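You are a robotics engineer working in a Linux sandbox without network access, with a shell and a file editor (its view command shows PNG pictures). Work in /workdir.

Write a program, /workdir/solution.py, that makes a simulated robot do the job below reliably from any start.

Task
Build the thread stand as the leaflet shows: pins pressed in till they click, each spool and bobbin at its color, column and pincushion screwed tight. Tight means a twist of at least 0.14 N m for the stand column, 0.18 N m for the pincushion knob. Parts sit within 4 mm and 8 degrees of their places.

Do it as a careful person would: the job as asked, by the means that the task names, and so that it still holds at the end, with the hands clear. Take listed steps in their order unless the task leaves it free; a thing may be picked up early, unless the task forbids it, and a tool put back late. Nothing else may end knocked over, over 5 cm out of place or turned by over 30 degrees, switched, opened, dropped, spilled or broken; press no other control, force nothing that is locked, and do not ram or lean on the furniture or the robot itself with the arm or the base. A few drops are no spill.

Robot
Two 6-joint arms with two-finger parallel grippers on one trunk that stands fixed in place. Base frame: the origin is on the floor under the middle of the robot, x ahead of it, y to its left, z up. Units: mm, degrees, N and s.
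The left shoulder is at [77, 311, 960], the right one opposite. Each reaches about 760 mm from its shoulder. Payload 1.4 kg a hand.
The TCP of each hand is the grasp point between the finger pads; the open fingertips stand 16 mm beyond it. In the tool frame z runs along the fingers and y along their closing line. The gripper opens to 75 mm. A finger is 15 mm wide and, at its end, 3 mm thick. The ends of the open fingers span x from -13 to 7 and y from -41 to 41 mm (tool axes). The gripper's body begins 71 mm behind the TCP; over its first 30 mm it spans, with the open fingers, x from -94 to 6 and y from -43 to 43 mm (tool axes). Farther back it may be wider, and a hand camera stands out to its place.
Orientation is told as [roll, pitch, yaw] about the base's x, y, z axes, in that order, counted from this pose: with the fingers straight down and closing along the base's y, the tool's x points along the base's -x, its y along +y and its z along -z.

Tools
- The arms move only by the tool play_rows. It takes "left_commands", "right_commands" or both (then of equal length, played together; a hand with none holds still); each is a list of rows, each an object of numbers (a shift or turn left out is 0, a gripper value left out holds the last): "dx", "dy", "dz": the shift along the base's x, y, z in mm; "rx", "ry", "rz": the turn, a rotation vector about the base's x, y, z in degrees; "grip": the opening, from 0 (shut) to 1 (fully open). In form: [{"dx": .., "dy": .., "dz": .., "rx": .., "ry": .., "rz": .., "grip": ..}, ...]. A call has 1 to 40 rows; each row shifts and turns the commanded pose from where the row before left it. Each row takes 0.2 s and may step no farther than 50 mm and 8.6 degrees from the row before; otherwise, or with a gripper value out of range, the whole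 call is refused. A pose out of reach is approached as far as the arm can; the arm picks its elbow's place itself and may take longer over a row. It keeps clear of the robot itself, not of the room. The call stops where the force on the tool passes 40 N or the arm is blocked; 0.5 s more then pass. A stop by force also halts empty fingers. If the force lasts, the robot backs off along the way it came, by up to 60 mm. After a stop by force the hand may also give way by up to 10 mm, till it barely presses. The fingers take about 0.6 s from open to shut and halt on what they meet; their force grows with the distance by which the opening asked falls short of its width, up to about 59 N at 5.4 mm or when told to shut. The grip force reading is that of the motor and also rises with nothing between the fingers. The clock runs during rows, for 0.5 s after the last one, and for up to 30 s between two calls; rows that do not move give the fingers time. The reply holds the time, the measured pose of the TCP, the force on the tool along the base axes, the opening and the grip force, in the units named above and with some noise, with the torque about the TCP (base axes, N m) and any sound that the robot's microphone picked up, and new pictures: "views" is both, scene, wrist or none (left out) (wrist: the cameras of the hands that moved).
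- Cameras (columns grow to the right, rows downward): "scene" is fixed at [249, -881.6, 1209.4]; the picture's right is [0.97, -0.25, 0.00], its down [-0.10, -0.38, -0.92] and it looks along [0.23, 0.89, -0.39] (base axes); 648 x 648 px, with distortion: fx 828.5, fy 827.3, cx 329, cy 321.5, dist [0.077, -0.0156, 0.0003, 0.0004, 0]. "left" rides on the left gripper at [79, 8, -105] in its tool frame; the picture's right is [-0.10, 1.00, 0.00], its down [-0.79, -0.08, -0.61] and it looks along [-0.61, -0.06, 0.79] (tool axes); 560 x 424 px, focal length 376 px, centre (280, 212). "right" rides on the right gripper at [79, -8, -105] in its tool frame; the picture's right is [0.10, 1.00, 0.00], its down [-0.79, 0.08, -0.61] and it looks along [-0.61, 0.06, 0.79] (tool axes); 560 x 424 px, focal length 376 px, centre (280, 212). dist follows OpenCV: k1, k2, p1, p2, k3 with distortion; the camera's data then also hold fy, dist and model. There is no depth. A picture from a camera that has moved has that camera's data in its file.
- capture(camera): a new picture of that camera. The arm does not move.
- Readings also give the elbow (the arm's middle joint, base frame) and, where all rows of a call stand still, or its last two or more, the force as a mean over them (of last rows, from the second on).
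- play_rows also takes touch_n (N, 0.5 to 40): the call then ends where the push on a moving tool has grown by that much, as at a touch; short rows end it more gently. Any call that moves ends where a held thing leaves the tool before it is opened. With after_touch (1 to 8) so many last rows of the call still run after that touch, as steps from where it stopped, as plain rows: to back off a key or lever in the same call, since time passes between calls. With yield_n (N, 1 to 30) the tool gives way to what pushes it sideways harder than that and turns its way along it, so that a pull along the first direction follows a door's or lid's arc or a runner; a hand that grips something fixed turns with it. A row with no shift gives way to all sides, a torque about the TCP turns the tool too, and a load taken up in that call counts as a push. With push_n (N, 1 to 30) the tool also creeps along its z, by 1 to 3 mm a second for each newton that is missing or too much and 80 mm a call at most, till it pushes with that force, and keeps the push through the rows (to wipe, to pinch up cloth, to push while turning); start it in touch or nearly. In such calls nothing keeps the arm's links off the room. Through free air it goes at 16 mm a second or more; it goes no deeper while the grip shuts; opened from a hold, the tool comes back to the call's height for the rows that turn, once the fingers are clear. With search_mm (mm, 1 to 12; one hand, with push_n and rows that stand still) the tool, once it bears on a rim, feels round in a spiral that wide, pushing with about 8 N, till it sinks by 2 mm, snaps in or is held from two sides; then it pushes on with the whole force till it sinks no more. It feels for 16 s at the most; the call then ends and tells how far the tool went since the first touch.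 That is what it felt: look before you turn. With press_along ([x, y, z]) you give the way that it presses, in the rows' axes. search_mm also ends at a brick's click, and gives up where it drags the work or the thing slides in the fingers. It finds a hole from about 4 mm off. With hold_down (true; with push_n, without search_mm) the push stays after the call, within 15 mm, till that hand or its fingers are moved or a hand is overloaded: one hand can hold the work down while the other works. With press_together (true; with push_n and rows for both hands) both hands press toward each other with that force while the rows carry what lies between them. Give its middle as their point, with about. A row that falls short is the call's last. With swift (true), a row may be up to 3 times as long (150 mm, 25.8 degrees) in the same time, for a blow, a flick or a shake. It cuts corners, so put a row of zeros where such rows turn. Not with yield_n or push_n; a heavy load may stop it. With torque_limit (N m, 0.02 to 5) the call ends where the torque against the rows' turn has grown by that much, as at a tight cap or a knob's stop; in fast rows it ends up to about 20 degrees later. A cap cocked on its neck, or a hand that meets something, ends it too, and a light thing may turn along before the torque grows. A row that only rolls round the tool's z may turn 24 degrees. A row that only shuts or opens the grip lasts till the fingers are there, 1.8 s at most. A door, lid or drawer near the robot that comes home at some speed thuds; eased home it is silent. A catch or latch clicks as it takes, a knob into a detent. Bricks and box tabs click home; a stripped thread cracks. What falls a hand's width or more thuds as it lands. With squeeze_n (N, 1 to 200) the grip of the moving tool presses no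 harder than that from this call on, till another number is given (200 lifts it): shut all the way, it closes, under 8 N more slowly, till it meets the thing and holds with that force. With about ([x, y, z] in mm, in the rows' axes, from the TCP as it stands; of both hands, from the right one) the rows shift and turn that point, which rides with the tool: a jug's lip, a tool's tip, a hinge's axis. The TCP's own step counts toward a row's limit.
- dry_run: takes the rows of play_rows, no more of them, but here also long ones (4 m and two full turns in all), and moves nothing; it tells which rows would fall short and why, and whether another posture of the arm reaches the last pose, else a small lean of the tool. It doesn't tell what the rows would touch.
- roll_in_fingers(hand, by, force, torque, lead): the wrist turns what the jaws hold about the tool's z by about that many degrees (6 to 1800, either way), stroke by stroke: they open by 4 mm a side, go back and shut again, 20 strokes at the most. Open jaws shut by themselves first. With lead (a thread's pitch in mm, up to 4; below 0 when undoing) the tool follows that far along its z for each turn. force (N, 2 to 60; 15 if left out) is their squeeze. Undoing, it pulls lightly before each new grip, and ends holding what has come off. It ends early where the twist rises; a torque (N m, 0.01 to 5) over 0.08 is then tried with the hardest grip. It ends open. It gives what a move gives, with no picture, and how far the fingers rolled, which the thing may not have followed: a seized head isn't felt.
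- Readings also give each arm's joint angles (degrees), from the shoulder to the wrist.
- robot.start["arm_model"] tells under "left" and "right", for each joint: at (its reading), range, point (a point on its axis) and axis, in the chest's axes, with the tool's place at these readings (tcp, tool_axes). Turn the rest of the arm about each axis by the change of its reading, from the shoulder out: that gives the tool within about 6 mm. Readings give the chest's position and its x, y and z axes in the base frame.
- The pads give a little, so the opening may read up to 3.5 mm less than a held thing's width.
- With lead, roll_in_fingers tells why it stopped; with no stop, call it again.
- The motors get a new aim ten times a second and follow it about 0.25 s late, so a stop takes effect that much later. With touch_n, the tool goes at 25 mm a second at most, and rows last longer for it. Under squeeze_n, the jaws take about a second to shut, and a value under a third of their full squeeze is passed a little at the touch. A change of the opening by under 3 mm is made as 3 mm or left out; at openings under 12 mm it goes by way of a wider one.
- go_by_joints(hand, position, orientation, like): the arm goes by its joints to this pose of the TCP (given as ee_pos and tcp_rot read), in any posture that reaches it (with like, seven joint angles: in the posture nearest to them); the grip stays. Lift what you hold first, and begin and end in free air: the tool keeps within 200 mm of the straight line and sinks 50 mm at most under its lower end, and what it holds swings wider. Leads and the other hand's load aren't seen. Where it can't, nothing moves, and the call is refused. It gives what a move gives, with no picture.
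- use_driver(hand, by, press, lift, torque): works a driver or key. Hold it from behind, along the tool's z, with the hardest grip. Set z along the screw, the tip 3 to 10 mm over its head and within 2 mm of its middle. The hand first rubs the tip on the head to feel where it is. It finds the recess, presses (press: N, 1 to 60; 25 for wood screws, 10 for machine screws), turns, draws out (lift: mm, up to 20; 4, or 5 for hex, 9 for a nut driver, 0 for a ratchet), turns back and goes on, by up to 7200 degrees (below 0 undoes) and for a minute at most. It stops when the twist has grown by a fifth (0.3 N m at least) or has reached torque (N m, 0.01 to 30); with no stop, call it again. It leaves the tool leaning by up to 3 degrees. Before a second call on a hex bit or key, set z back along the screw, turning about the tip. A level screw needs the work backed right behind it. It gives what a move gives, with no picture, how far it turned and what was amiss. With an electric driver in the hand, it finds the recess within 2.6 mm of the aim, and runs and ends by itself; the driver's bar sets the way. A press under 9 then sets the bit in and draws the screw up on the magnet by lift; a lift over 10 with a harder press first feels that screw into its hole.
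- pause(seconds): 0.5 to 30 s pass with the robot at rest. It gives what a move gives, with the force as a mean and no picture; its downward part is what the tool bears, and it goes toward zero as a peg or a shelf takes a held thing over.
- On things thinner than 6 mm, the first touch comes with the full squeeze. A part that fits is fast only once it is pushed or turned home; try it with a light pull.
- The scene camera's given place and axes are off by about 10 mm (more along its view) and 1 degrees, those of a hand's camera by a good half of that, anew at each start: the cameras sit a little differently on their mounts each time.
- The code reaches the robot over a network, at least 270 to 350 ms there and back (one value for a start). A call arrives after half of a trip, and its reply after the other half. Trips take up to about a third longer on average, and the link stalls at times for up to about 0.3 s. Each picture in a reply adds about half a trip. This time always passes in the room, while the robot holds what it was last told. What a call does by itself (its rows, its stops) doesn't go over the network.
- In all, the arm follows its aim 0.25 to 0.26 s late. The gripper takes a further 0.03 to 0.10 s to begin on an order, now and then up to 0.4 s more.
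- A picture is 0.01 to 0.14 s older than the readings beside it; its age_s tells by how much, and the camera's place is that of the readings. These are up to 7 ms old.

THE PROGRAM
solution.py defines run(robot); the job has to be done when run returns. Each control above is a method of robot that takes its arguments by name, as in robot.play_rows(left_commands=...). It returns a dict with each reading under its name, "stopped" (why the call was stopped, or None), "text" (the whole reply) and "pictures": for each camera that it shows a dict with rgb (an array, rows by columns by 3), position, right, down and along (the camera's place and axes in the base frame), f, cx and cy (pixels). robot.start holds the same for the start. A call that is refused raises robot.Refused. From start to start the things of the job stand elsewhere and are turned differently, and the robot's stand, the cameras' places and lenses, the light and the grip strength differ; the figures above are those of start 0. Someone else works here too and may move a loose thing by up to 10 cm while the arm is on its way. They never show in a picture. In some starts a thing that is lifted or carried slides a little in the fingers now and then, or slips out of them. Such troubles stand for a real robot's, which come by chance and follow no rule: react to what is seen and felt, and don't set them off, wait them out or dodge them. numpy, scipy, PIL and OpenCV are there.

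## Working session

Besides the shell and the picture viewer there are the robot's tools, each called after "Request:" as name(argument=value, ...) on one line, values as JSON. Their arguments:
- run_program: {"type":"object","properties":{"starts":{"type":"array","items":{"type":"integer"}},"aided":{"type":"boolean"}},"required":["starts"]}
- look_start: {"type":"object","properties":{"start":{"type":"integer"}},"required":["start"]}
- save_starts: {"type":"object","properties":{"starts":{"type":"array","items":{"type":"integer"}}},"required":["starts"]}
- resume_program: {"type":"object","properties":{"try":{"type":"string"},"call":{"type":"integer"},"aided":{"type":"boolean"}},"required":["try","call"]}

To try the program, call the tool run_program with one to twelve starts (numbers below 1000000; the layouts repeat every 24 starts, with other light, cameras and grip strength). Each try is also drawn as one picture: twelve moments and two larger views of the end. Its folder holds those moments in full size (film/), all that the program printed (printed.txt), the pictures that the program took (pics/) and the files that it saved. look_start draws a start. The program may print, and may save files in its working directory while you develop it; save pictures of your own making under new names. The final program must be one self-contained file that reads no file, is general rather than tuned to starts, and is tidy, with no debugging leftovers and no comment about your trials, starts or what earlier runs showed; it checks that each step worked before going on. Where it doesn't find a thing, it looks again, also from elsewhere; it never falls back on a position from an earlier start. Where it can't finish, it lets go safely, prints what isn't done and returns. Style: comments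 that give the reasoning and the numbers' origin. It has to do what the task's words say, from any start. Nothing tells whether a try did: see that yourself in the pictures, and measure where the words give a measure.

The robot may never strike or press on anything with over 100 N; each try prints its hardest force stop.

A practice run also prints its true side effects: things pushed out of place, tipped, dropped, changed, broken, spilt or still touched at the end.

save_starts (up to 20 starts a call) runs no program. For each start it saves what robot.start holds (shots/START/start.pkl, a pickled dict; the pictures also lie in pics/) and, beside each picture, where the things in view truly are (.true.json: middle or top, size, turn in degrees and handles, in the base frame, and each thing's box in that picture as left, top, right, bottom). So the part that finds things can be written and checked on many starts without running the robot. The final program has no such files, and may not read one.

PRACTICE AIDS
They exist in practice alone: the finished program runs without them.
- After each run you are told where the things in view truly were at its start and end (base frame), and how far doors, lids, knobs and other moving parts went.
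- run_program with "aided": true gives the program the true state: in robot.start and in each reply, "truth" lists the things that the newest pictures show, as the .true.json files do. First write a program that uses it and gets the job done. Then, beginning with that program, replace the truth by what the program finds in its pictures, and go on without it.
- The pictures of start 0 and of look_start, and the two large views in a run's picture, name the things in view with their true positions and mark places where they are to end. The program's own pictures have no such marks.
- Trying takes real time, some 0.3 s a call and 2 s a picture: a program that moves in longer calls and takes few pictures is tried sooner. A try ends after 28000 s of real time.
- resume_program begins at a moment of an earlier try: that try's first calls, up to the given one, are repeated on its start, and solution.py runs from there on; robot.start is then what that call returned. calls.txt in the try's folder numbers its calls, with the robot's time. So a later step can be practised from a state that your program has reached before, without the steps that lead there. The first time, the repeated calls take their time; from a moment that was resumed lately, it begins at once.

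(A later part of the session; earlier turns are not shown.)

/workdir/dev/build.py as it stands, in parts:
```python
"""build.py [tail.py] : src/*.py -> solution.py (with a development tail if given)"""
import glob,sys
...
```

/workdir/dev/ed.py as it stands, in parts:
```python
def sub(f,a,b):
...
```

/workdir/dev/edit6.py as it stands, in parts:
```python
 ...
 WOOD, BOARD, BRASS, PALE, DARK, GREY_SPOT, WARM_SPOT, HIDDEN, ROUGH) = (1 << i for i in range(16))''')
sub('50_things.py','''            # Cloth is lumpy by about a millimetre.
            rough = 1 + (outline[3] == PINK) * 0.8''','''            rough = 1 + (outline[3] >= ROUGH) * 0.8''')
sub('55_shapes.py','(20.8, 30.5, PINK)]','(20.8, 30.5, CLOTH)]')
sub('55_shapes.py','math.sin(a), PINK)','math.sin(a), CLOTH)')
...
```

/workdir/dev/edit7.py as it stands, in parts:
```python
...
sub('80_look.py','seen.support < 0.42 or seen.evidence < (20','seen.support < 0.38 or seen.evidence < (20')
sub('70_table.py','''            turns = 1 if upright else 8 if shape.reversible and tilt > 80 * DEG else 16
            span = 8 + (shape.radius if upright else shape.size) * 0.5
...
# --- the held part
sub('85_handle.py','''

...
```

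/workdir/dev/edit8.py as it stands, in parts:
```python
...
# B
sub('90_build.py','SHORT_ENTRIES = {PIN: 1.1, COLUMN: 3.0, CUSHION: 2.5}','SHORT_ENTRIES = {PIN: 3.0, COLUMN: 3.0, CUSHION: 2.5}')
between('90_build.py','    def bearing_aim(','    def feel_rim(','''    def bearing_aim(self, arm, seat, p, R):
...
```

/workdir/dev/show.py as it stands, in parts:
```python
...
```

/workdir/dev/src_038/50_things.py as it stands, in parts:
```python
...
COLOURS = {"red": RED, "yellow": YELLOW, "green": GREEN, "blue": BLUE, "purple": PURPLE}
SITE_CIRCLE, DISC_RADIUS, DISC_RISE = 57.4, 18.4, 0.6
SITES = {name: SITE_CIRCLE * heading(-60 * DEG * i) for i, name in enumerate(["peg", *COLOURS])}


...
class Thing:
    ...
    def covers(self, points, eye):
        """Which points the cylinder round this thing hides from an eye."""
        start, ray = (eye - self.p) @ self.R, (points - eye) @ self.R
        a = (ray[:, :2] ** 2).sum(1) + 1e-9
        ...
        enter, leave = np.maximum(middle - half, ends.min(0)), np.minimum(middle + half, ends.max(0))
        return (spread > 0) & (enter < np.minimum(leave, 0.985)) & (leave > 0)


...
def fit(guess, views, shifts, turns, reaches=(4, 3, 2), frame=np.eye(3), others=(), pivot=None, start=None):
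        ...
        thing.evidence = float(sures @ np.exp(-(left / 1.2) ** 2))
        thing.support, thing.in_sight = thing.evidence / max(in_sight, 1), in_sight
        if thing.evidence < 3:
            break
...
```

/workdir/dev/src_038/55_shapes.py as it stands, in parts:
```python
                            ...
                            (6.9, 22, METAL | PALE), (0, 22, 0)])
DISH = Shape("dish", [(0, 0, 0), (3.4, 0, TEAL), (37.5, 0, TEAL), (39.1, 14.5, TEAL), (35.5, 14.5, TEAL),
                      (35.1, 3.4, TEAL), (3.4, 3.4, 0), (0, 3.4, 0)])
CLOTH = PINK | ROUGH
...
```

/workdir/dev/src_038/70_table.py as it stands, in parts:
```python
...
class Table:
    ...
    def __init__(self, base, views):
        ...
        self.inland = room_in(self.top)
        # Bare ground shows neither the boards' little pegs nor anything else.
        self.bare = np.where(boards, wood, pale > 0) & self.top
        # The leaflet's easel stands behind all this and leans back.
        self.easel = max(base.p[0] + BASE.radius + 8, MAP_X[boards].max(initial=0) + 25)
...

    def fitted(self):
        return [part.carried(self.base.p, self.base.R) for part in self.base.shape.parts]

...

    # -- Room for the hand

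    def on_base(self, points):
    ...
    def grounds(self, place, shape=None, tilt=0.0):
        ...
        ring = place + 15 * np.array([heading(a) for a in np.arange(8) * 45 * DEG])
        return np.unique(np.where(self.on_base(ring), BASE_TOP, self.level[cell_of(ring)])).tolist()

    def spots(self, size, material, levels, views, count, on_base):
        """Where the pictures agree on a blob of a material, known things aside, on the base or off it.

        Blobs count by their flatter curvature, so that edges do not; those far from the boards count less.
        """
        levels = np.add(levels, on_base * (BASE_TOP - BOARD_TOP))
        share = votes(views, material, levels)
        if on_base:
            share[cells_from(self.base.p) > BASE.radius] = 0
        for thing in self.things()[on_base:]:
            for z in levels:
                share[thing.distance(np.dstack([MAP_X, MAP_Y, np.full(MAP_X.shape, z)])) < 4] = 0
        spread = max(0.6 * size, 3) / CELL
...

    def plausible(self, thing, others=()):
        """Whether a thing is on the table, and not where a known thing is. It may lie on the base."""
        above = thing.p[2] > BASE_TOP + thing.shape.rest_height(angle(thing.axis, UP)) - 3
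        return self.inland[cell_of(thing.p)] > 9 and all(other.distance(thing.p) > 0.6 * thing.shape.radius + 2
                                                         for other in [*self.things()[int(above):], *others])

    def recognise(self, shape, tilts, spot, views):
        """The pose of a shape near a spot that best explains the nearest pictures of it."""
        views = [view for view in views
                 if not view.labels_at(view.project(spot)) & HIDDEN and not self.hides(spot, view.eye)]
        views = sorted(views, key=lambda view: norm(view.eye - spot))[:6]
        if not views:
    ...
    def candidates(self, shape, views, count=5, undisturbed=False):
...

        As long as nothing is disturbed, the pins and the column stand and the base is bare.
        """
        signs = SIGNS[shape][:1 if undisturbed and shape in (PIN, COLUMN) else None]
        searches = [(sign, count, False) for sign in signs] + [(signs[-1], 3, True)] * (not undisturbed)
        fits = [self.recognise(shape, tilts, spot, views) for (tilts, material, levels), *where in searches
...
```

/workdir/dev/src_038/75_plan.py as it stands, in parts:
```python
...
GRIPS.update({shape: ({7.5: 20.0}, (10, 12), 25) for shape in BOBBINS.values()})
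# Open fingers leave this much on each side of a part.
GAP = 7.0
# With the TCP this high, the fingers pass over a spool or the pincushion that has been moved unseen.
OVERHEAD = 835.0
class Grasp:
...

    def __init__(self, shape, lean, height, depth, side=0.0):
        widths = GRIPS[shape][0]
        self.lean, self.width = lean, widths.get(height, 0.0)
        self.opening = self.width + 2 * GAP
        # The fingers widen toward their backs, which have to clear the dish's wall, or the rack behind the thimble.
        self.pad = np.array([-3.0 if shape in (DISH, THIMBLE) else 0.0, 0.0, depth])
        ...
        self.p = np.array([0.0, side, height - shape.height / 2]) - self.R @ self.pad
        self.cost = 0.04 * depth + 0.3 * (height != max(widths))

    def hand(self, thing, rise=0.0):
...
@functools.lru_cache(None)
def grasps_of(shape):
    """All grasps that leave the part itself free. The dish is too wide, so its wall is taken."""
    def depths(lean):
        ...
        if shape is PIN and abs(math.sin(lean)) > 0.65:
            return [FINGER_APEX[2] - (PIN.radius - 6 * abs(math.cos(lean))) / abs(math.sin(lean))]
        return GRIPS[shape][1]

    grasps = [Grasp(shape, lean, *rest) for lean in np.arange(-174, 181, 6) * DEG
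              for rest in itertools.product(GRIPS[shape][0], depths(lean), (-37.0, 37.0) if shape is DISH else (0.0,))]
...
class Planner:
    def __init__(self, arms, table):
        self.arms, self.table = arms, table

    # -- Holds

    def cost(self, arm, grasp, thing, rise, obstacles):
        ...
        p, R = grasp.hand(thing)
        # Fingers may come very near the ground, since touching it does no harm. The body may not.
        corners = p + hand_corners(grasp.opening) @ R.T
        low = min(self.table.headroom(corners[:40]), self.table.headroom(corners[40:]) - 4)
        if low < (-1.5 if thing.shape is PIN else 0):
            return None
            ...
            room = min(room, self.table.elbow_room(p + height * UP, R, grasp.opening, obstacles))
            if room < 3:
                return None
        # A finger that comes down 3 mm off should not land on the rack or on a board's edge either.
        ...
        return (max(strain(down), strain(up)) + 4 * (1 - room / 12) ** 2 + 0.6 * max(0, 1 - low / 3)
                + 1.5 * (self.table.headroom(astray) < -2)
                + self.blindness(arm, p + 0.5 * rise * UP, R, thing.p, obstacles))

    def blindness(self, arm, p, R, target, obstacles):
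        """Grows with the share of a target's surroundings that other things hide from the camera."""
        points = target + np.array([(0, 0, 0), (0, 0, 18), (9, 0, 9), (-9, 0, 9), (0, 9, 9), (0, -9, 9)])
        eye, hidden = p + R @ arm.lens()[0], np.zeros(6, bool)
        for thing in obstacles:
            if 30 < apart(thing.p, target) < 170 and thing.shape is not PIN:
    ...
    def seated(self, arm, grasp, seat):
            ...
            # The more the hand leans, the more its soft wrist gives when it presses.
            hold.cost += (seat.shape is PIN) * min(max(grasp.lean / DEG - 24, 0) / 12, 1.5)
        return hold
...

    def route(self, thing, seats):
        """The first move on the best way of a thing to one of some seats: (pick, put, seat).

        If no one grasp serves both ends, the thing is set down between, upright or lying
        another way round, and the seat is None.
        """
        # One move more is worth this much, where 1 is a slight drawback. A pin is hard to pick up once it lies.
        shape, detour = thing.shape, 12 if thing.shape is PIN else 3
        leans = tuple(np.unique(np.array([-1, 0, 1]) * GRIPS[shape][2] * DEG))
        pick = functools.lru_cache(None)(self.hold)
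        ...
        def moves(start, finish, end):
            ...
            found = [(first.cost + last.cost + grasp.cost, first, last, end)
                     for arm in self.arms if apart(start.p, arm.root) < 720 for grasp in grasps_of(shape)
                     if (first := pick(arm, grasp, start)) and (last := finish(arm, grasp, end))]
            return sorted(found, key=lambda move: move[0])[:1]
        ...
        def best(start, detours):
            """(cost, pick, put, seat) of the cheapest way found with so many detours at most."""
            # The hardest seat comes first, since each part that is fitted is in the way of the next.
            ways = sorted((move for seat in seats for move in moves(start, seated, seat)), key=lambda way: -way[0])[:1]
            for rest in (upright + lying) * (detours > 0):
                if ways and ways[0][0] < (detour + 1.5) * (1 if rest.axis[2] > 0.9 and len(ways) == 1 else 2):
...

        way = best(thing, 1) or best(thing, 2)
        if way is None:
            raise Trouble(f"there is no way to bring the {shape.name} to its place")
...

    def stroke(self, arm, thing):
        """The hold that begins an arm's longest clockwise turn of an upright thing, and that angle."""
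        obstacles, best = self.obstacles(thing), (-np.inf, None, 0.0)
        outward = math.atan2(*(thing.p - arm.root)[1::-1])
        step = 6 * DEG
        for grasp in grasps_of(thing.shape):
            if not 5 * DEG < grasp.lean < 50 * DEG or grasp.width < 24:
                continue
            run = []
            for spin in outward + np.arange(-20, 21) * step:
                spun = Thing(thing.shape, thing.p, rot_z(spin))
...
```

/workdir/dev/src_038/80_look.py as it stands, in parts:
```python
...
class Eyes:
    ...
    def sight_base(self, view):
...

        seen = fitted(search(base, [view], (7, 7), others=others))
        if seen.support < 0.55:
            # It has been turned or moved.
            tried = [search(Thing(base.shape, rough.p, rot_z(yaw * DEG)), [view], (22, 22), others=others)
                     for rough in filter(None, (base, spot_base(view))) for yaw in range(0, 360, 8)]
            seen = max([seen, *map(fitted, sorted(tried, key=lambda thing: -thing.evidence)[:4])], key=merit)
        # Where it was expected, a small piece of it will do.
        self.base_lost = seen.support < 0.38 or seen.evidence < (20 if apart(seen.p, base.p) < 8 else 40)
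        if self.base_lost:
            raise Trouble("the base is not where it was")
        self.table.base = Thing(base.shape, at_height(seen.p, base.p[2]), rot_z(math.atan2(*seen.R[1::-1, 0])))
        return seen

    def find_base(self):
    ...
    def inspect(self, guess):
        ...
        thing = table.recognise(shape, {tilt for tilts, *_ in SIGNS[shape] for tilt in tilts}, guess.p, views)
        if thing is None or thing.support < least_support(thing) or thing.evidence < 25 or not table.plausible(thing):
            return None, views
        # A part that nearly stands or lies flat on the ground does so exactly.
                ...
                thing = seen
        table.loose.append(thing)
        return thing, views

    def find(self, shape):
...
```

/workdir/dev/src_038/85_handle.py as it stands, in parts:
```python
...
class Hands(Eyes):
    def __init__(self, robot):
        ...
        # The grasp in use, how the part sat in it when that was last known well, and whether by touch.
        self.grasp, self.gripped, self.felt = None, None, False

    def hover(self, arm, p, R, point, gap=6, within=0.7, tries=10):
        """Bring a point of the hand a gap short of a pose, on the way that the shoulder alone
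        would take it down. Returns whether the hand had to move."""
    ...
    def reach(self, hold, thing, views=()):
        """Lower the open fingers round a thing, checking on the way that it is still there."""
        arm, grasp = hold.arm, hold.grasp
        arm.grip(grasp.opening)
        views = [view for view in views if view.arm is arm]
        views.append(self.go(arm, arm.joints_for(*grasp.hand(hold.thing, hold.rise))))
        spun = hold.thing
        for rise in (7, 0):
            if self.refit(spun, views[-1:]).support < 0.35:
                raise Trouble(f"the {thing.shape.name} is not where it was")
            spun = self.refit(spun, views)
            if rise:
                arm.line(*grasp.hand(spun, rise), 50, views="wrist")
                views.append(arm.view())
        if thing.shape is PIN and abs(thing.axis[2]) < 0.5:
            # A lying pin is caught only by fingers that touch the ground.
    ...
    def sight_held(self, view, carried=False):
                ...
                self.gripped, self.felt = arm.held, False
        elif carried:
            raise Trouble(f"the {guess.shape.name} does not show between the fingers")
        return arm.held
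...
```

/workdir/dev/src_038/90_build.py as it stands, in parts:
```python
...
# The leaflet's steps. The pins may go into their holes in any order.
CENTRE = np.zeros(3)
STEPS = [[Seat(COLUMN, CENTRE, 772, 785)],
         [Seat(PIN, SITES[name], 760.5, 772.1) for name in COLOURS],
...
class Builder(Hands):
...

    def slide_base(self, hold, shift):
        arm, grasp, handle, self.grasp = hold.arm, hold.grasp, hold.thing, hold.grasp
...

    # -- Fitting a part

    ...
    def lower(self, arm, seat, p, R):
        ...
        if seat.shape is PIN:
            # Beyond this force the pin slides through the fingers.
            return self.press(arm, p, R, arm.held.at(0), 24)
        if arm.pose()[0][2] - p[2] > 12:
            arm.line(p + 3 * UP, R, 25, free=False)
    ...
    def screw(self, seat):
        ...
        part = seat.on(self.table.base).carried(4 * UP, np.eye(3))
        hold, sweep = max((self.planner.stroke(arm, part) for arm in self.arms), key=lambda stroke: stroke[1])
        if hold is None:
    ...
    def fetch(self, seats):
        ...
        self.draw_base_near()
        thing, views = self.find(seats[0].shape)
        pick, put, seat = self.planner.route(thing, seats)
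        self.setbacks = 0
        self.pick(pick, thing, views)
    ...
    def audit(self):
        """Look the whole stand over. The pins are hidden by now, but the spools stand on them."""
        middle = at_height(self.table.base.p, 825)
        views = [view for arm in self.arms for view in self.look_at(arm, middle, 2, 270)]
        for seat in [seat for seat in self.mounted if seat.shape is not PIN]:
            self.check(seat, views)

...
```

View /workdir/dev/m.png

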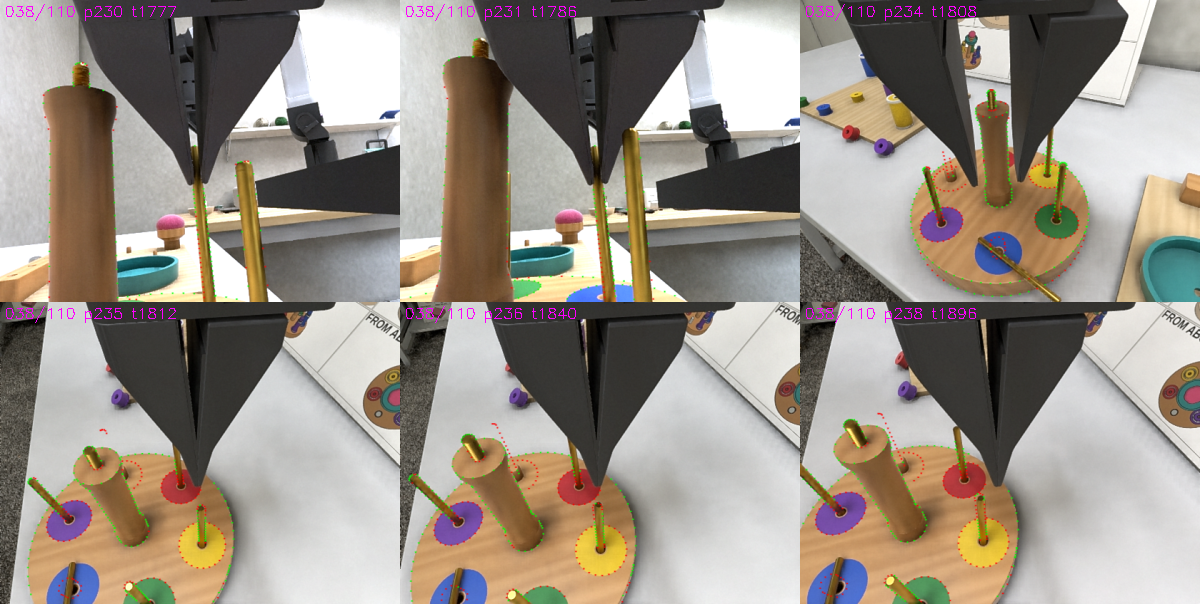

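```bash
cd /workdir; awk '$3=="p229"{f=1} f&&$3=="p247"{exit} f' runs/038_start110/out.txt | grep ' base \[' | cut -c1-120; echo; grep -h ' base \[' runs/03[3-8]*/out.txt | python3 -c "
import sys,re,numpy as np
S=[];B=[]
for l in sys.stdin:
    m=re.search(r'yaw([+-][\d.]+) s([\d.]+) e(\d+)',l); y,s,e=map(float,m.groups()); S.append(s)
    if abs(y)>8: B.append((y,s,e))
print(len(S),np.percentile(S,[1,5,25,50,75])); print(B)"; sed -n '/def match/,/^$/p;/def agreement/,/^$/p' src/40_view.py
```

```text
1774 c827 p229   base [409.6 107.5 761.3] d [ 0.1 -0.1 -0.2] yaw-1.5 s0.60 e45
1777 c829 p230   base [409.5 107.3 761.2] d [-0.1 -0.1 -0.3] yaw-0.6 s0.64 e51
1786 c835 p231   base [409.2 107.6 761.1] d [-0.3  0.3 -0.4] yaw-0.0 s0.73 e68
1798 c843 p232   base [410.3 108.2 761. ] d [ 1.1  0.6 -0.5] yaw+119.4 s0.53 e25
1803 c844 p233   base [410.4 106.7 762.1] d [ 0.1 -1.5  0.6] yaw+0.8 s0.57 e166
1808 c845 p234   base [409.6 106.8 761.7] d [-0.8  0.1  0.2] yaw-0.2 s0.60 e216
1812 c847 p235   base [409.  106.9 762. ] d [-0.7  0.1  0.5] yaw+0.2 s0.59 e199
1812 c847 p235   base [409.  106.9 762. ] d [-0.   0.   0.5] yaw+0.0 s0.59 e199
1840 c866 p236   base [409.3 106.6 762.8] d [ 0.4 -0.3  1.3] yaw+0.0 s0.58 e190
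1840 c866 p236   base [409.3 106.6 762.9] d [0.  0.  1.4] yaw-0.0 s0.58 e191
1869 c886 p237   base [409.2 106.1 762.8] d [-0.1 -0.5  1.3] yaw-0.1 s0.60 e181
1869 c886 p237   base [409.2 106.1 762.8] d [-0.   0.   1.3] yaw-0.0 s0.60 e180
1896 c905 p238   base [409.5 105.1 762.8] d [ 0.3 -1.   1.3] yaw-0.1 s0.56 e193
1923 c914 p244   base [410.6 107.3 761.1] d [ 1.1  2.2 -0.4] yaw-119.7 s0.75 e187
1929 c915 p245   base [409.2 107.3 761.7] d [-1.4 -0.   0.2] yaw+0.1 s0.74 e201
1929 c915 p245   base [409.2 107.3 761.7] d [-0.  -0.   0.2] yaw-0.0 s0.74 e200
1932 c917 p246   base [409.2 106.4 762. ] d [ 0.  -0.9  0.5] yaw-0.1 s0.75 e189

    def match(self, outline, shifts):
        """For each shift in pixels, how well each point of an outline agrees with the picture.

    def agreement(self, outline):
        return self.match(outline, np.zeros((1, 2))).sum()
Traceback (most recent call last):
  File "<string>", line 5, in <module>
    m=re.search(r'yaw([+-][\d.]+) s([\d.]+) e(\d+)',l); y,s,e=map(float,m.groups()); S.append(s)
                                                                        ^^^^^^^^
AttributeError: 'NoneType' object has no attribute 'groups'
```

```bash
cd /workdir; grep -H ' base \[.*yaw' runs/03[3-8]*/out.txt | python3 -c "
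import sys,re,numpy as np
S=[];B=[];prev=''
for l in sys.stdin:
    m=re.search(r'yaw([+-][\d.]+) s([\d.]+) e(\d+)',l); y,s,e=map(float,m.groups()); S.append(s)
    if abs(y)>10: B.append((l.split('/')[1].replace('_start','/'),l.split()[2 if l.split()[1][0]=='c' else 3],y,s,int(e)))
print(len(S),np.percentile(S,[1,5,25,50,75])); print(' '.join('%s %s %.0f s%.2f e%d;'%b for b in B))"; sed -n '60,168p' src/40_view.py
```

```text
3301 [0.46 0.52 0.63 0.71 0.78]
033/26 p35 17 s0.92 e196; 033/28 p35 -16 s0.94 e198; 033/28 p98 10 s0.88 e134; 033/36 p37 13 s0.92 e200; 033/39 p35 -19 s0.89 e218; 033/39 p60 -86 s0.79 e145; 033/39 p61 -102 s0.79 e140; 033/39 p64 -70 s0.86 e141; 033/39 p67 -75 s0.85 e260; 033/57 p35 -30 s0.92 e202; 035/58 p35 15 s0.91 e198; 035/60 p35 32 s0.92 e201; 035/62 p35 15 s0.90 e195; 035/63 p35 -19 s0.81 e207; 035/81 p35 -31 s0.91 e196; 036/105 p35 -16 s0.92 e196; 036/105 p323 -10 s0.71 e254; 036/68 p35 17 s0.92 e204; 036/68 p59 -19 s0.83 e169; 036/71 p35 25 s0.91 e197; 036/71 p58 -21 s0.82 e162; 036/71 p300 -25 s0.72 e219; 036/76 p35 -13 s0.91 e208; 036/76 p304 -11 s0.69 e262; 036/80 p35 26 s0.90 e198; 036/88 p35 39 s0.91 e195; 038/108 p35 34 s0.91 e196; 038/110 p35 13 s0.91 e192; 038/110 p225 -62 s0.55 e48; 038/110 p226 62 s0.66 e133; 038/110 p232 119 s0.53 e25; 038/110 p244 -120 s0.75 e187; 038/118 p581 -10 s0.67 e172; 038/129 p35 -24 s0.91 e195; 038/98 p35 34 s0.93 e196; 038/98 p221 -146 s0.43 e74; 038/98 p222 -112 s0.42 e75; 038/98 p224 -103 s0.73 e220;
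        some = rgb[::4, ::4].reshape(-1, 3).astype(np.float32) + 1
        some = some[some[:, 1] > 0.55 * np.percentile(some[:, 1], 90)]
        red, blue = np.log(some[:, [0, 2]] / some[:, 1:2]).T
        grey = some[(abs(red) < 0.2) & (blue > -0.27) & (blue < 0.25)]
        if len(grey) > 1200 or self.arm.white is None:
            self.arm.white = np.median(grey if len(grey) else some, axis=0)
        return rgb.astype(np.float32) / self.arm.white

    def camera(self, errors):
        """The tool's and the camera's poses under a calibration."""
        p, R = self.arm.pose_at(self.motors + errors[BACKLASH] * self.going, errors)
        shift, axes = self.arm.lens(errors)
        return (p, R), (p + R @ shift, R @ axes)

    def place(self):
        """Take up the arm's present calibration, and blank out the hand and the border."""
        self.tool, (self.eye, self.axes) = self.camera(self.arm.errors)
        p, R = self.tool
        hand = np.zeros(self.labels.shape, np.uint8)
        pieces = [np.vstack([finger_corners(cut, self.opening, side) for cut in pair])
                  for side in (-1, 1) for pair in zip(FINGER_CUTS, FINGER_CUTS[1:])]
        x, z = CARRIAGE_EDGE
        pieces.append(np.array([(x, y, depth) for y in (-80, 80) for depth in (z, -110)]))
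        for piece in pieces:
            hull = cv2.convexHull(self.project(p + piece @ R.T).round().astype(np.int32))
            cv2.fillConvexPoly(hand, hull, 1)
        hand[[0, -1]] = hand[:, [0, -1]] = 1
        self.labels &= HIDDEN - 1
        self.labels[cv2.dilate(hand, np.ones((5, 5), np.uint8)) > 0] |= HIDDEN

    def project(self, points):
        local = (points - self.eye) @ self.axes
        return local[..., :2] / np.maximum(local[..., 2:], 1.0) * self.f + self.centre

    def labels_at(self, pixels):
        rows, columns = self.labels.shape
        return self.labels[np.clip(pixels[..., 1] + 0.5, 0, rows - 1).astype(int),
                           np.clip(pixels[..., 0] + 0.5, 0, columns - 1).astype(int)]

    def trace(self, outline):
        """An outline's pixels and outward normals.

        An outline holds points, their tangents, a way into the material on one side,
        that material, and the one on the other side (0: any other).
        """
        points, tangents, inward = outline[:3]
        pixels = self.project(points)
        along = self.project(points + 0.1 * tangents) - pixels
        normals = along[:, ::-1] * [1, -1] / (np.hypot(*along.T)[:, None] + 1e-9)
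        normals[((self.project(points + 0.1 * inward) - pixels) * normals).sum(1) > 0] *= -1
        return pixels, normals

    def match(self, outline, shifts):
        """For each shift in pixels, how well each point of an outline agrees with the picture.

        An edge with the right material inside counts up to 1, a bare spot -0.25, and
        a point out of sight nothing.
        """
        pixels, normals = self.trace(outline)
        rows, columns = self.labels.shape
        spots = pixels[:, None] + shifts
        u, v = np.clip(spots + 0.5, 0, [columns - 1, rows - 1]).astype(int).transpose(2, 0, 1)
        direction = np.round(np.arctan2(normals[:, 1], normals[:, 0]) * 8 / math.pi).astype(int) % 8
        inner = self.labels_at(spots - 2 * normals[:, None]) & outline[3][:, None] > 0
        agreement = self.bars[direction[:, None], v, u] * np.where(inner, 1.25, 0.4) / 255 - 0.25
        return np.where(self.labels[v, u] & HIDDEN, 0, agreement)

    def agreement(self, outline):
        return self.match(outline, np.zeros((1, 2))).sum()

    def edges(self, outline, reach):
        """Look for each point of an outline along its normal, up to `reach` pixels off.

        Returns which points are in sight, how sure each find is (0 to 1), the normals
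        and the pixels found.
        """
        inner, outer = outline[3:]
        pixels, normals = self.trace(outline)
        # Half-pixel steps; 6 more at each end for telling the materials.
        offsets = np.arange(-2 * reach - 6, 2 * reach + 7) / 2
        lines = (pixels[:, None] + normals[:, None] * offsets[:, None]).astype(np.float32)
        # Three lines side by side even out the grain.
        aside = (normals[:, None, ::-1] * [1.2, -1.2]).astype(np.float32)
        colours = sum(cv2.remap(self.image, lines + k * aside, None, cv2.INTER_LINEAR, borderMode=cv2.BORDER_REPLICATE)
                      for k in (-1, 0, 1)) / 3
        labels = self.labels_at(lines)
        count = len(offsets) - 12

        def share(mask, *shifts):
            return sum(mask[:, 6 + s:6 + s + count].astype(np.float32) for s in shifts) / len(shifts)

        is_inner = (labels & inner[:, None]) > 0
        is_outer = np.where(outer[:, None] > 0, (labels & outer[:, None]) > 0, ~is_inner)
        hidden = (labels & HIDDEN) > 0
        slope = np.zeros(labels.shape, np.float32)
        slope[:, 1:-1] = np.sqrt(((colours[:, 2:] - colours[:, :-2]) ** 2).sum(2))
        peaks = np.zeros_like(hidden)
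        peaks[:, 1:-1] = (slope[:, 1:-1] >= slope[:, 2:]) & (slope[:, 1:-1] > slope[:, :-2])
        sure = share(peaks, 0) * np.clip(share(slope, 0) / 0.035 - 0.5, 0, 1) * (share(hidden, -2, 0, 2) == 0)
        sure *= 0.3 + 0.7 * share(is_inner, -3, -4, -6)
        merit = sure * np.sqrt(share(slope, 0)) * (0.4 + 0.6 * share(is_outer, 3, 4, 6))
        best = (merit * (1 - 0.5 * (offsets[6:-6] / reach) ** 2)).argmax(1)
        index = np.arange(len(pixels))
        # The edge lies at the middle of the slope's hump.
        near = best[:, None] + np.arange(3, 10)
        hump = np.maximum(slope[index[:, None], near] - 0.55 * slope[index, best + 6][:, None], 0) + 1e-9
        found_at = (hump * offsets[near]).sum(1) / hump.sum(1)
        in_sight = ~hidden[:, len(offsets) // 2]
        return in_sight, in_sight * sure[index, best], normals, pixels + normals * found_at[:, None]
```

```bash
cd /workdir; cat dev/ed.py; cat > dev/edit9.py <<'E'
from ed import *
# ---- plan
f='75_plan'
sub(f,'''# Open fingers leave this much on each side of a part.
GAP = 7.0
''','''# Open fingers leave this much on each side of a part, or half of it where nothing else will do.
GAP = 7.0
# Ways are weighed so that 1 is a slight drawback. Up to this much, none better is sought.
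HANDY = 3.0
''')
sub(f,'''    def __init__(self, shape, lean, height, depth, side=0.0):
        widths = GRIPS[shape][0]
        self.lean, self.width = lean, widths.get(height, 0.0)
        self.opening = self.width + 2 * GAP
''','''    def __init__(self, shape, lean, height, depth, side=0.0, gap=GAP):
        widths = GRIPS[shape][0]
        self.lean, self.width, self.gap = lean, widths.get(height, 0.0), gap
        self.opening = self.width + 2 * gap
''')
sub(f,'''        self.cost = 0.04 * depth + 0.3 * (height != max(widths))
''','''        # A pin tips easily between the very ends of the fingers.
        self.cost = (0.3 if shape is PIN else 0.04) * depth + 0.3 * (height != max(widths))
''')
sub(f,'def grasps_of(shape):','def grasps_of(shape, gap=GAP):')
sub(f,'''            return [FINGER_APEX[2] - (PIN.radius - 6 * abs(math.cos(lean))) / abs(math.sin(lean))]
''','''            return 0, FINGER_APEX[2] - (PIN.radius - 6 * abs(math.cos(lean))) / abs(math.sin(lean))
''')
sub(f,"[Grasp(shape, lean, *rest) for lean","[Grasp(shape, lean, *rest, gap) for lean")
sub(f,'''        self.arms, self.table = arms, table
''','''        self.arms, self.table = arms, table
        # The hand's poses in which a pick has come to nothing.
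        self.failed = []
''')
sub(f,'''        # Fingers may come very near the ground, since touching it does no harm. The body may not.
        corners = p + hand_corners(grasp.opening) @ R.T
        low = min(self.table.headroom(corners[:40]), self.table.headroom(corners[40:]) - 4)
''','''        # Fingers may come very near the ground, since touching it does no harm. The body may not,
        # least of all where the fingers have to touch it: 4 degrees of lean lower it by 9 mm.
        corners = p + hand_corners(grasp.opening) @ R.T
        low = min(self.table.headroom(corners[:40]), self.table.headroom(corners[40:]) - (9 if thing.shape is PIN else 4))
''')
sub(f,"            if room < 3:\n","            if room < grasp.gap - 4:\n")
sub(f,'''                + 1.5 * (self.table.headroom(astray) < -2)
''','''                + 1.5 * (self.table.headroom(astray) < -2)
                + 3 * sum(norm(p - place) < 20 and norm(turn_of(R @ turned.T)) < 16 * DEG for place, turned in self.failed)
''')
sub(f,'''        """Grows with the share of a target's surroundings that other things hide from the camera."""''',
'''        """Grows with the share of a target's surroundings that the rack or other things hide from the camera."""''')
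sub(f,'''        eye, hidden = p + R @ arm.lens()[0], np.zeros(6, bool)
''','''        eye = p + R @ arm.lens()[0]
        rays = points + (eye - points) * np.linspace(0.04, 0.4, 10)[:, None, None]
        hidden = (rays[..., 2] < self.table.relief[cell_of(rays)]).any(0)
''')
sub(f,"(seat.shape is PIN) * min(max(grasp.lean / DEG - 24, 0) / 12, 1.5)","(seat.shape is PIN) * min(max(grasp.lean / DEG - 24, 0) / 2, 5)")
sub(f,'''    def route(self, thing, seats):
        """The first move on the best way of a thing to one of some seats: (pick, put, seat).

        If no one grasp serves both ends, the thing is set down between, upright or lying
        another way round, and the seat is None.
        """
        # One move more is worth this much, where 1 is a slight drawback. A pin is hard to pick up once it lies.
        shape, detour = thing.shape, 12 if thing.shape is PIN else 3
''','''    def route(self, thing, seats, detours, gap=GAP):
        """The best way of a thing to one of some seats: its cost and its first move (pick, put, seat), or None.

        If no one grasp serves both ends, the thing is set down between, upright or lying
        another way round, and the seat is None.
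        """
        # One move more is worth this much. A pin is hard to pick up once it lies.
        shape, detour = thing.shape, 20 if thing.shape is PIN else 3
''')
sub(f,"for grasp in grasps_of(shape)\n                     if (first","for grasp in grasps_of(shape, gap)\n                     if (first")
sub(f,'''            # The hardest seat comes first, since each part that is fitted is in the way of the next.
            ways = sorted((move for seat in seats for move in moves(start, seated, seat)), key=lambda way: -way[0])[:1]
''','''            # The hardest of the handy seats comes first, since each part that is fitted is in the way of the next.
            ways = [move for seat in seats for move in moves(start, seated, seat)]
            ways = sorted(ways, key=lambda way: -way[0] if way[0] < HANDY else way[0])[:1]
''')
between(f,"        way = best(thing, 1) or best(thing, 2)\n","    def stroke(",'''        return next(filter(None, (best(thing, count) for count in detours)), None)

    def plan(self, thing, seats, may_turn):
        """How far to turn the base clockwise first, and the first move of a thing after that."""
        table = self.table
        column = next((part for part in table.fitted() if part.shape is COLUMN and may_turn), None)
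        for gap in (GAP, GAP / 2):
            ways = [(way[0], 0.0, *way[1:])] if (way := self.route(thing, seats, (1, 2), gap)) else []
            # A turn may bring a standing part's seat nearer, or free a part that lies on the base.
            if (way is None or way[0] > HANDY and thing.axis[2] > 0.7) and column and self.stroke(column)[0]:
                detours = (int(way is None and apart(thing.p, table.base.p) < BASE.radius),)
                for by in np.arange(30, 360, 30) * DEG:
                    table.move_base(CENTRE, -by)
                    if other := self.route(thing, seats, detours, gap):
                        ways.append((other[0] + 1.5 + 0.3 * by, by, *other[1:]))
                    table.move_base(CENTRE, by)
            if ways:
                return min(ways, key=lambda way: way[0])[1:]
        raise Trouble(f"there is no way to bring the {thing.shape.name} to its place")

''')
sub(f,'''    def stroke(self, arm, thing):
        """The hold that begins an arm's longest clockwise turn of an upright thing, and that angle."""
        obstacles, best = self.obstacles(thing), (-np.inf, None, 0.0)
        outward = math.atan2(*(thing.p - arm.root)[1::-1])
        step = 6 * DEG
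        for grasp in grasps_of(thing.shape):
            if not 5 * DEG < grasp.lean < 50 * DEG or grasp.width < 24:
                continue
            run = []
''','''    def stroke(self, thing):
        """The hold that begins the longest clockwise turn of an upright thing, and that angle."""
        obstacles, best, step = self.obstacles(thing), (-np.inf, None, 0.0), 6 * DEG
        for arm, grasp in itertools.product(self.arms[::-1], grasps_of(thing.shape)):
            if not 5 * DEG < grasp.lean < 50 * DEG or grasp.width < 24:
                continue
            outward, run = math.atan2(*(thing.p - arm.root)[1::-1]), []
''')
# ---- table
f='70_table'
sub(f,'''        # Bare ground shows neither the boards' little pegs nor anything else.
        self.bare = np.where(boards, wood, pale > 0) & self.top
''','''        # Bare ground shows neither the boards' little pegs nor anything else; the base covers such ground.
        self.bare = np.where(boards, wood, (pale > 0) | (cells_from(base.p) < BASE.radius + 25)) & self.top
''')
sub(f,'''    def fitted(self):
''','''    def move_base(self, shift, by):
        """The base is slid and turned, with whatever lies on it."""
        old = self.base
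        self.base = Thing(old.shape, old.p + shift, rot_z(by) @ old.R)
        for thing in self.loose:
            if apart(thing.p, old.p) < BASE.radius:
                thing.p, thing.R = self.base.p + rot_z(by) @ (thing.p - old.p), rot_z(by) @ thing.R

    def fitted(self):
''')
sub(f,'''    # -- Room for the hand
''','''    def trays(self):
        """What a part may have fallen onto, the base or the dish, with the heights of their floors."""
        return [(self.base, BASE_TOP)] + [(thing, thing.at(DISH_FLOOR)[2]) for thing in self.things()
                                          if thing.shape is DISH and thing.axis[2] > 0.9]

    # -- Room for the hand
''')
sub(f,'''        return np.unique(np.where(self.on_base(ring), BASE_TOP, self.level[cell_of(ring)])).tolist()

    def spots(self, size, material, levels, views, count, on_base):
        """Where the pictures agree on a blob of a material, known things aside, on the base or off it.
''','''        heights = np.unique(np.where(self.on_base(ring), BASE_TOP, self.level[cell_of(ring)])).tolist()
        return heights + [floor for tray, floor in self.trays()[1:] if shape and apart(tray.p, place) < DISH.radius]

    def spots(self, size, material, levels, views, count, tray=None, floor=BOARD_TOP):
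        """Where the pictures agree on a blob of a material, known things aside, on a tray or off them.
''')
sub(f,'''        levels = np.add(levels, on_base * (BASE_TOP - BOARD_TOP))
        share = votes(views, material, levels)
        if on_base:
            share[cells_from(self.base.p) > BASE.radius] = 0
        for thing in self.things()[on_base:]:
            for z in levels:
''','''        levels = np.add(levels, floor - BOARD_TOP)
        share = votes(views, material, levels)
        if tray:
            share[cells_from(tray.p) > tray.shape.radius] = 0
        for thing in self.things():
            for z in levels[:0] if tray and thing.shape is tray.shape else levels:
''')
between(f,"    def plausible(","    def recognise(",'''    def plausible(self, thing, others=()):
        """Whether a thing is on the table, and not where a known thing is. It may lie on a tray,
        but a pin or a column that stands on the base has been fitted."""
        if thing.shape in (PIN, COLUMN) and abs(thing.axis[2]) > 0.6 and apart(thing.p, self.base.p) < BASE.radius:
            return False
        foot = thing.p[2] - thing.shape.rest_height(angle(thing.axis, UP))
        below = [tray.shape for tray, floor in self.trays() if foot > floor - 3 and tray.shape is not thing.shape]
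        return self.inland[cell_of(thing.p)] > 9 and all(other.distance(thing.p) > 0.6 * thing.shape.radius + 2
                                                         for other in [*self.things(), *others] if other.shape not in below)

''')
sub(f,"        As long as nothing is disturbed, the pins and the column stand and the base is bare.","        As long as nothing is disturbed, the pins and the column stand and the trays are bare.")
sub(f,"        searches = [(sign, count, False) for sign in signs] + [(signs[-1], 3, True)] * (not undisturbed)",
"        searches = [(sign, count) for sign in signs] + [(signs[-1], 3, *tray) for tray in self.trays() if not undisturbed]")
# ---- shapes / things
sub('55_shapes','''DISH = Shape("dish", [(0, 0, 0), (3.4, 0, TEAL), (37.5, 0, TEAL), (39.1, 14.5, TEAL), (35.5, 14.5, TEAL),
                      (35.1, 3.4, TEAL), (3.4, 3.4, 0), (0, 3.4, 0)])''','''DISH_FLOOR = 3.4
DISH = Shape("dish", [(0, 0, 0), (3.4, 0, TEAL), (37.5, 0, TEAL), (39.1, 14.5, TEAL), (35.5, 14.5, TEAL),
                      (35.1, DISH_FLOOR, TEAL), (3.4, DISH_FLOOR, 0), (0, DISH_FLOOR, 0)])''')
f='50_things'
sub(f,'''        """Which points the cylinder round this thing hides from an eye."""
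''','''        """Which points the cylinder round this thing hides from an eye. What is in the dish shows."""
''')
sub(f,'''        return (spread > 0) & (enter < np.minimum(leave, 0.985)) & (leave > 0)
''','''        covered = (spread > 0) & (enter < np.minimum(leave, 0.985)) & (leave > 0)
        return covered & (leave < 1) if self.shape is DISH else covered
''')
sub(f,'''        thing.support, thing.in_sight = thing.evidence / max(in_sight, 1), in_sight
''','''        # A handful of points prove nothing, however well they fit.
        thing.support, thing.in_sight = thing.evidence / max(in_sight, 12), in_sight
''')
sub(f,'SITE_CIRCLE, DISC_RADIUS, DISC_RISE = 57.4, 18.4, 0.6\n','SITE_CIRCLE, DISC_RADIUS, DISC_RISE = 57.4, 18.4, 0.6\nCENTRE = np.zeros(3)\n')
# ---- look
f='80_look'
between(f,"        seen = fitted(search(base, [view], (7, 7), others=others))\n","        # Where it was expected,",'''        seen = fitted(search(base, [view], (7, 7), others=others))
        # Turned by sixths, it differs only in its colours.
        sixths = [Thing(base.shape, seen.p, rot_z(yaw * DEG) @ seen.R) for yaw in range(0, 360, 60)]
        likeliest = max(sixths, key=lambda thing: view.agreement(thing.outline(view, others)))
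        tried = [likeliest] * (likeliest is not sixths[0])
        if seen.support < 0.55:
            # It has been turned or moved.
            anywhere = [search(Thing(base.shape, rough.p, rot_z(yaw * DEG)), [view], (22, 22), others=others)
                        for rough in filter(None, (base, spot_base(view))) for yaw in range(0, 360, 8)]
            tried += sorted(anywhere, key=lambda thing: -thing.evidence)[:4]
        # It takes a good sight of the discs to tell that, which shows some 70 points of its outline.
        seen = max([seen] + [thing for thing in map(fitted, tried) if thing.evidence > 70], key=merit)
''')
sub(f,'''        if thing is None or thing.support < least_support(thing) or thing.evidence < 25 or not table.plausible(thing):
''','''        if thing is None or thing.support < least_support(thing) or thing.evidence < 25:
''')
sub(f,'''        table.loose.append(thing)
        return thing, views
''','''        if not table.plausible(thing):
            return None, views
        table.loose.append(thing)
        return thing, views
''')
# ---- handle
f='85_handle'
sub(f,'''        for rise in (7, 0):
            if self.refit(spun, views[-1:]).support < 0.35:
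                raise Trouble(f"the {thing.shape.name} is not where it was")
            spun = self.refit(spun, views)
''','''        for rise in (7, 0):
            if self.refit(spun, views[-1:]).support > 0.35:
                spun = self.refit(spun, views)
            # A thing that was missed before and then found in the same place is only hard to see from here.
            elif self.missed is None or apart(self.missed, thing.p) > 4:
                self.missed = thing.p.copy()
                raise Trouble(f"the {thing.shape.name} is not where it was")
''')
sub(f,'''        self.grasp, self.gripped, self.felt = None, None, False
''','''        self.grasp, self.gripped, self.felt = None, None, False
        # Where the hand last found nothing to pick up.
        self.missed = None
''')
sub(f,'''        arm, grasp = hold.arm, hold.grasp
        spun = self.reach(hold, thing, views)
        held = spun.relative(*arm.pose())
        self.close(arm, grasp, thing.shape)
''','''        arm, grasp = hold.arm, hold.grasp
        self.planner.failed.append(grasp.hand(hold.thing))
        spun = self.reach(hold, thing, views)
        held = spun.relative(*arm.pose())
        self.close(arm, grasp, thing.shape)
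        self.planner.failed, self.missed = [], None
''')
sub(f,"        elif carried:\n","        elif carried and steady.in_sight > 12:\n")
# ---- build
f='90_build'
sub(f,"CENTRE = np.zeros(3)\n","")
between(f,"    def slide_base(","    # -- Fitting a part",'''    def take_handle(self, hold):
        """Grip the base by its stud or its column. Returns the hand's pose."""
        arm, grasp, handle, self.grasp = hold.arm, hold.grasp, hold.thing, hold.grasp
        arm.grip(grasp.opening)
        self.sight_base(self.go(arm, arm.joints_for(*grasp.hand(handle, hold.rise))))
        if apart(self.table.base.p, handle.p) > 10:
            raise Trouble("the base is not where it was")
        p, R = grasp.hand(Thing(handle.shape, at_height(self.table.base.p, handle.p[2]), handle.R))
        arm.line(p, R, 25)
        arm.settle(p, R, within=1.4, point=grasp.pad, tries=6)
        self.close(arm, grasp, handle.shape)
        return p, R

    def slide_base(self, hold, shift):
        arm, (p, R) = hold.arm, self.take_handle(hold)
        try:
            arm.line(p + shift, R, 40, free=False)
        finally:
            self.table.move_base(at_height(arm.pose()[0] - p, 0), 0)
            self.let_go(arm, 45)

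    def turn_base(self, by):
        """Turn the base by its column: clockwise, so that the thread can only get tighter."""
        while by > 10 * DEG:
            hold, sweep = self.planner.stroke(next(part for part in self.table.fitted() if part.shape is COLUMN))
            if sweep < 20 * DEG:
                return
            arm, pose, step = hold.arm, self.take_handle(hold), min(by, sweep)
            try:
                self.swing_round(arm, pose, self.table.base.p, np.linspace(0, -step, int(step / (5 * DEG)) + 2))
                self.table.move_base(CENTRE, -step)
            finally:
                self.let_go(arm, 45)
            self.sight_base(arm.view())
            by -= step

''')
sub(f,'''            # Beyond this force the pin slides through the fingers.
            return self.press(arm, p, R, arm.held.at(0), 24)
''','''            # Beyond 24 N the pin slides through the fingers. Their very ends can only start it.
            return self.press(arm, p, R, arm.held.at(0), 9 if self.grasp.pad[2] else 24)
''')
sub(f,"hold, sweep = max((self.planner.stroke(arm, part) for arm in self.arms), key=lambda stroke: stroke[1])","hold, sweep = self.planner.stroke(part)")
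sub(f,'''        thing, views = self.find(seats[0].shape)
        pick, put, seat = self.planner.route(thing, seats)
''','''        for may_turn in (True, False):
            thing, views = self.find(seats[0].shape)
            by, pick, put, seat = self.planner.plan(thing, seats, may_turn)
            if not by:
                break
            self.turn_base(by)
''')
sub(f,'''        """Look the whole stand over. The pins are hidden by now, but the spools stand on them."""''',
'''        """Look the whole stand over. The pins and the column are hidden by now, but other parts stand on them."""''')
sub(f,"if seat.shape is not PIN]:\n            self.check","if seat.shape not in (PIN, COLUMN)]:\n            self.check")
E
cd dev && python edit9.py && cd .. && python dev/build.py && python dev/lint.py
```

```text
def sub(f,a,b):
    f='/workdir/src/'+f if '/' not in f else f; s=open(f).read(); assert s.count(a)>=1,(f,a); open(f,'w').write(s.replace(a,b))
def between(f,a,b,new):
    f='/workdir/src/'+f if '/' not in f else f; s=open(f).read(); i=s.index(a); j=s.index(b,i) if b else len(s); open(f,'w').write(s[:i]+new+s[j:])Traceback (most recent call last):
  File "/workdir/dev/edit9.py", line 4, in <module>
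    sub(f,'''# Open fingers leave this much on each side of a part.
    ~~~^^^^^^^^^^^^^^^^^^^^^^^^^^^^^^^^^^^^^^^^^^^^^^^^^^^^^^^^^^^^
    GAP = 7.0
    ^^^^^^^^^
    ...<3 lines>...
    HANDY = 3.0
    ^^^^^^^^^^^
    ''')
    ^^^^
  File "/workdir/dev/ed.py", line 2, in sub
    f='/workdir/src/'+f if '/' not in f else f; s=open(f).read(); assert s.count(a)>=1,(f,a); open(f,'w').write(s.replace(a,b))
                                                  ~~~~^^^
FileNotFoundError: [Errno 2] No such file or directory: '/workdir/src/75_plan'
```

```bash
cd /workdir/dev; sed -i "s#f='/workdir/src/'+f if '/' not in f else f#f='/workdir/src/'+f.removesuffix('.py')+'.py' if '/' not in f else f#" ed.py
python - <<'E'
s=open('edit9.py').read()
s=s.replace("return covered & (leave < 1) if self.shape is DISH else covered","return covered & ((leave < 1) | (ends.min(0) < middle - half)) if self.shape is DISH else covered").replace("What is in the dish shows.","The dish is open at the top.")
open('edit9.py','w').write(s)
E
python edit9.py && cd .. && python dev/build.py && python dev/lint.py
cat > dev/d8.py <<'E'
"""planner over layouts, with base turns"""
from off import *
for s in eval(sys.argv[1]):
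    arms,tb=loadtable(s); tb.inland=room_in(tb.top); tb.rack=[]; P=Planner(list(arms.values()),tb); t0=time.time(); o=[]
    tb.bare|=(cells_from(tb.base.p)<107)&tb.top&(tb.level==TABLE)
    tb.loose=[t for t in tb.loose if t.shape is not THIMBLE or tb.level[cell_of(t.p)]>750]
    p0=tb.base.p.copy(); n=P.nearer_base()
    if apart(n,p0)>25: tb.base.p=n
    tb.base.R=rot_z(float(sys.argv[2])*DEG)@tb.base.R
    pins=[t for t in tb.loose if t.shape is PIN]
    for t in pins: t.R=np.eye(3); t.p[2]=799.5
    for seats in STEPS:
        seats=list(seats); k=0
        while seats and k<12:
            k+=1; sh=seats[0].shape; th=sorted([t for t in tb.loose if t.shape is sh],key=lambda t:apart(t.p,tb.base.p))
            if not th: o.append('none:'+sh.name); tb.base.shape.parts+=[x.part() for x in seats]; break
            th=th[0]
            if sh is THIMBLE and th.axis[2]<-.5: th.R=np.eye(3); th.p[2]+=4
            tilt=angle(th.axis,UP); flat=min(np.array(FLAT_TILTS.get(sh,(0,90,180)))*DEG,key=lambda f:abs(f-tilt))
            if abs(flat-tilt)<(12 if sh is not DISH else 5)*DEG:
                flat=0 if sh.reversible and flat>2 else flat
                r=min([resting(sh,th.p,g,flat,math.atan2(*th.axis[1::-1])) for g in tb.grounds(th.p,sh,flat)],key=lambda r:abs(r.p[2]-th.p[2])); th.p,th.R=r.p,r.R
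            try:
                by,pick,put,seat=P.plan(th,seats,True)
                if by:
                    h,sw=P.stroke(STEPS[0][0].on(tb.base)); o.append('TURN%.0f/%.0f%s'%(by/DEG,sw/DEG,h.arm.side[0])); tb.move_base(CENTRE,-by); by,pick,put,seat=P.plan(th,seats,False)
            except Trouble: o.append(f'FAIL {sh.name} t{angle(th.axis,UP)/DEG:.0f} {th.p[:2].astype(int)}'); pick=None; seat=seats[0]
            tb.take(th)
            if pick:
                c=pick.cost+put.cost
                if not seat or c>2.5 or put.grasp.lean>(45 if sh is not PIN else 25)*DEG: o.append(f"{'' if seat else '*'}{sh.name[0] if ' ' in sh.name else ''}{sh.name.split()[-1][:3]}{pick.arm.side[0].upper()}{pick.grasp.lean/DEG:.0f}"+(f':{pick.cost:.0f}+{put.cost:.0f}' if c>2.5 else '')+('tight' if pick.grasp.gap<7 else '')+(f'(t{angle(put.thing.axis,UP)/DEG:.0f})' if not seat and put.thing.axis[2]<.7 else ''))
            if seat:
                seats.remove(seat); tb.base.shape.parts.append(seat.part())
                if sh in TWISTS:
                    h,sw=P.stroke(seat.on(tb.base).carried(4*UP,np.eye(3)))
                    if sw<100*DEG: o.append('SWEEP%.0f'%(sw/DEG))
            else: tb.loose.insert(0,put.thing if put.thing.axis[2]<.7 else resting(sh,put.thing.p,tb.level[cell_of(put.thing.p)]))
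    print(s,'%.0fs'%(time.time()-t0),tb.base.p[:2].astype(int),' '.join(o),flush=True)
E
cd dev; (OMP_NUM_THREADS=1 timeout 560 python d8.py '[22,20,14,12,0,2,10,1,3,4,5,6]' 0 > /tmp/a.txt 2>&1 & OMP_NUM_THREADS=1 timeout 560 python d8.py '[7,8,9,11,13,15,16,17,19,21,23]' 0 > /tmp/b.txt 2>&1; wait); cat /tmp/a.txt /tmp/b.txt
```

```text
22 133s [463 108] TURN60/132l TURN60/132l TURN60/132l TURN60/132l TURN90/132l pspoL24:1+2
20 98s [403  96] TURN60/132l TURN60/132l *rspoL-48 *pbobL78 TURN90/132l
14 53s [409 105] TURN90/132l none:thimble
12 148s [409 108] TURN60/132l TURN60/132l TURN60/132l *gspoL-54 pbobL0:1+2 TURN60/132l
0 83s [445   9] pinR30:1+3 TURN60/132l *bspoL72 TURN150/132l
7 37s [400  48] *rspoL-54 *bspoL-60
8 35s [370   9] *pspoL-48 *pinR54
9 30s [388 -21] bspoL24:0+3 *gbobL-42 none:thimble
11 37s [367  36] *bspoL-42
13 33s [352  63] none:pin
15 71s [457 -30] none:pin TURN120/132r rbobL30:0+3 ybobL30:0+3 TURN120/132r
16 43s [364  54] *rspoL-48 *bspoL-42
17 41s [367   0] *rspoL-42
19 40s [361  57] none:pin *rspoL-54
21 40s [367   0] *bspoL-60
23 40s [358  30] 
```

```bash
cd /workdir; cat /tmp/a.txt /tmp/b.txt; diff -rq src dev/src_038; python dev/build.py && python dev/lint.py
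```

```text
22 133s [463 108] TURN60/132l TURN60/132l TURN60/132l TURN60/132l TURN90/132l pspoL24:1+2
20 98s [403  96] TURN60/132l TURN60/132l *rspoL-48 *pbobL78 TURN90/132l
14 53s [409 105] TURN90/132l none:thimble
12 148s [409 108] TURN60/132l TURN60/132l TURN60/132l *gspoL-54 pbobL0:1+2 TURN60/132l
0 83s [445   9] pinR30:1+3 TURN60/132l *bspoL72 TURN150/132l
7 37s [400  48] *rspoL-54 *bspoL-60
8 35s [370   9] *pspoL-48 *pinR54
9 30s [388 -21] bspoL24:0+3 *gbobL-42 none:thimble
11 37s [367  36] *bspoL-42
13 33s [352  63] none:pin
15 71s [457 -30] none:pin TURN120/132r rbobL30:0+3 ybobL30:0+3 TURN120/132r
16 43s [364  54] *rspoL-48 *bspoL-42
17 41s [367   0] *rspoL-42
19 40s [361  57] none:pin *rspoL-54
21 40s [367   0] *bspoL-60
23 40s [358  30] 
Files src/50_things.py and dev/src_038/50_things.py differ
Files src/55_shapes.py and dev/src_038/55_shapes.py differ
Files src/70_table.py and dev/src_038/70_table.py differ
Files src/75_plan.py and dev/src_038/75_plan.py differ
Files src/80_look.py and dev/src_038/80_look.py differ
Files src/85_handle.py and dev/src_038/85_handle.py differ
Files src/90_build.py and dev/src_038/90_build.py differ
```

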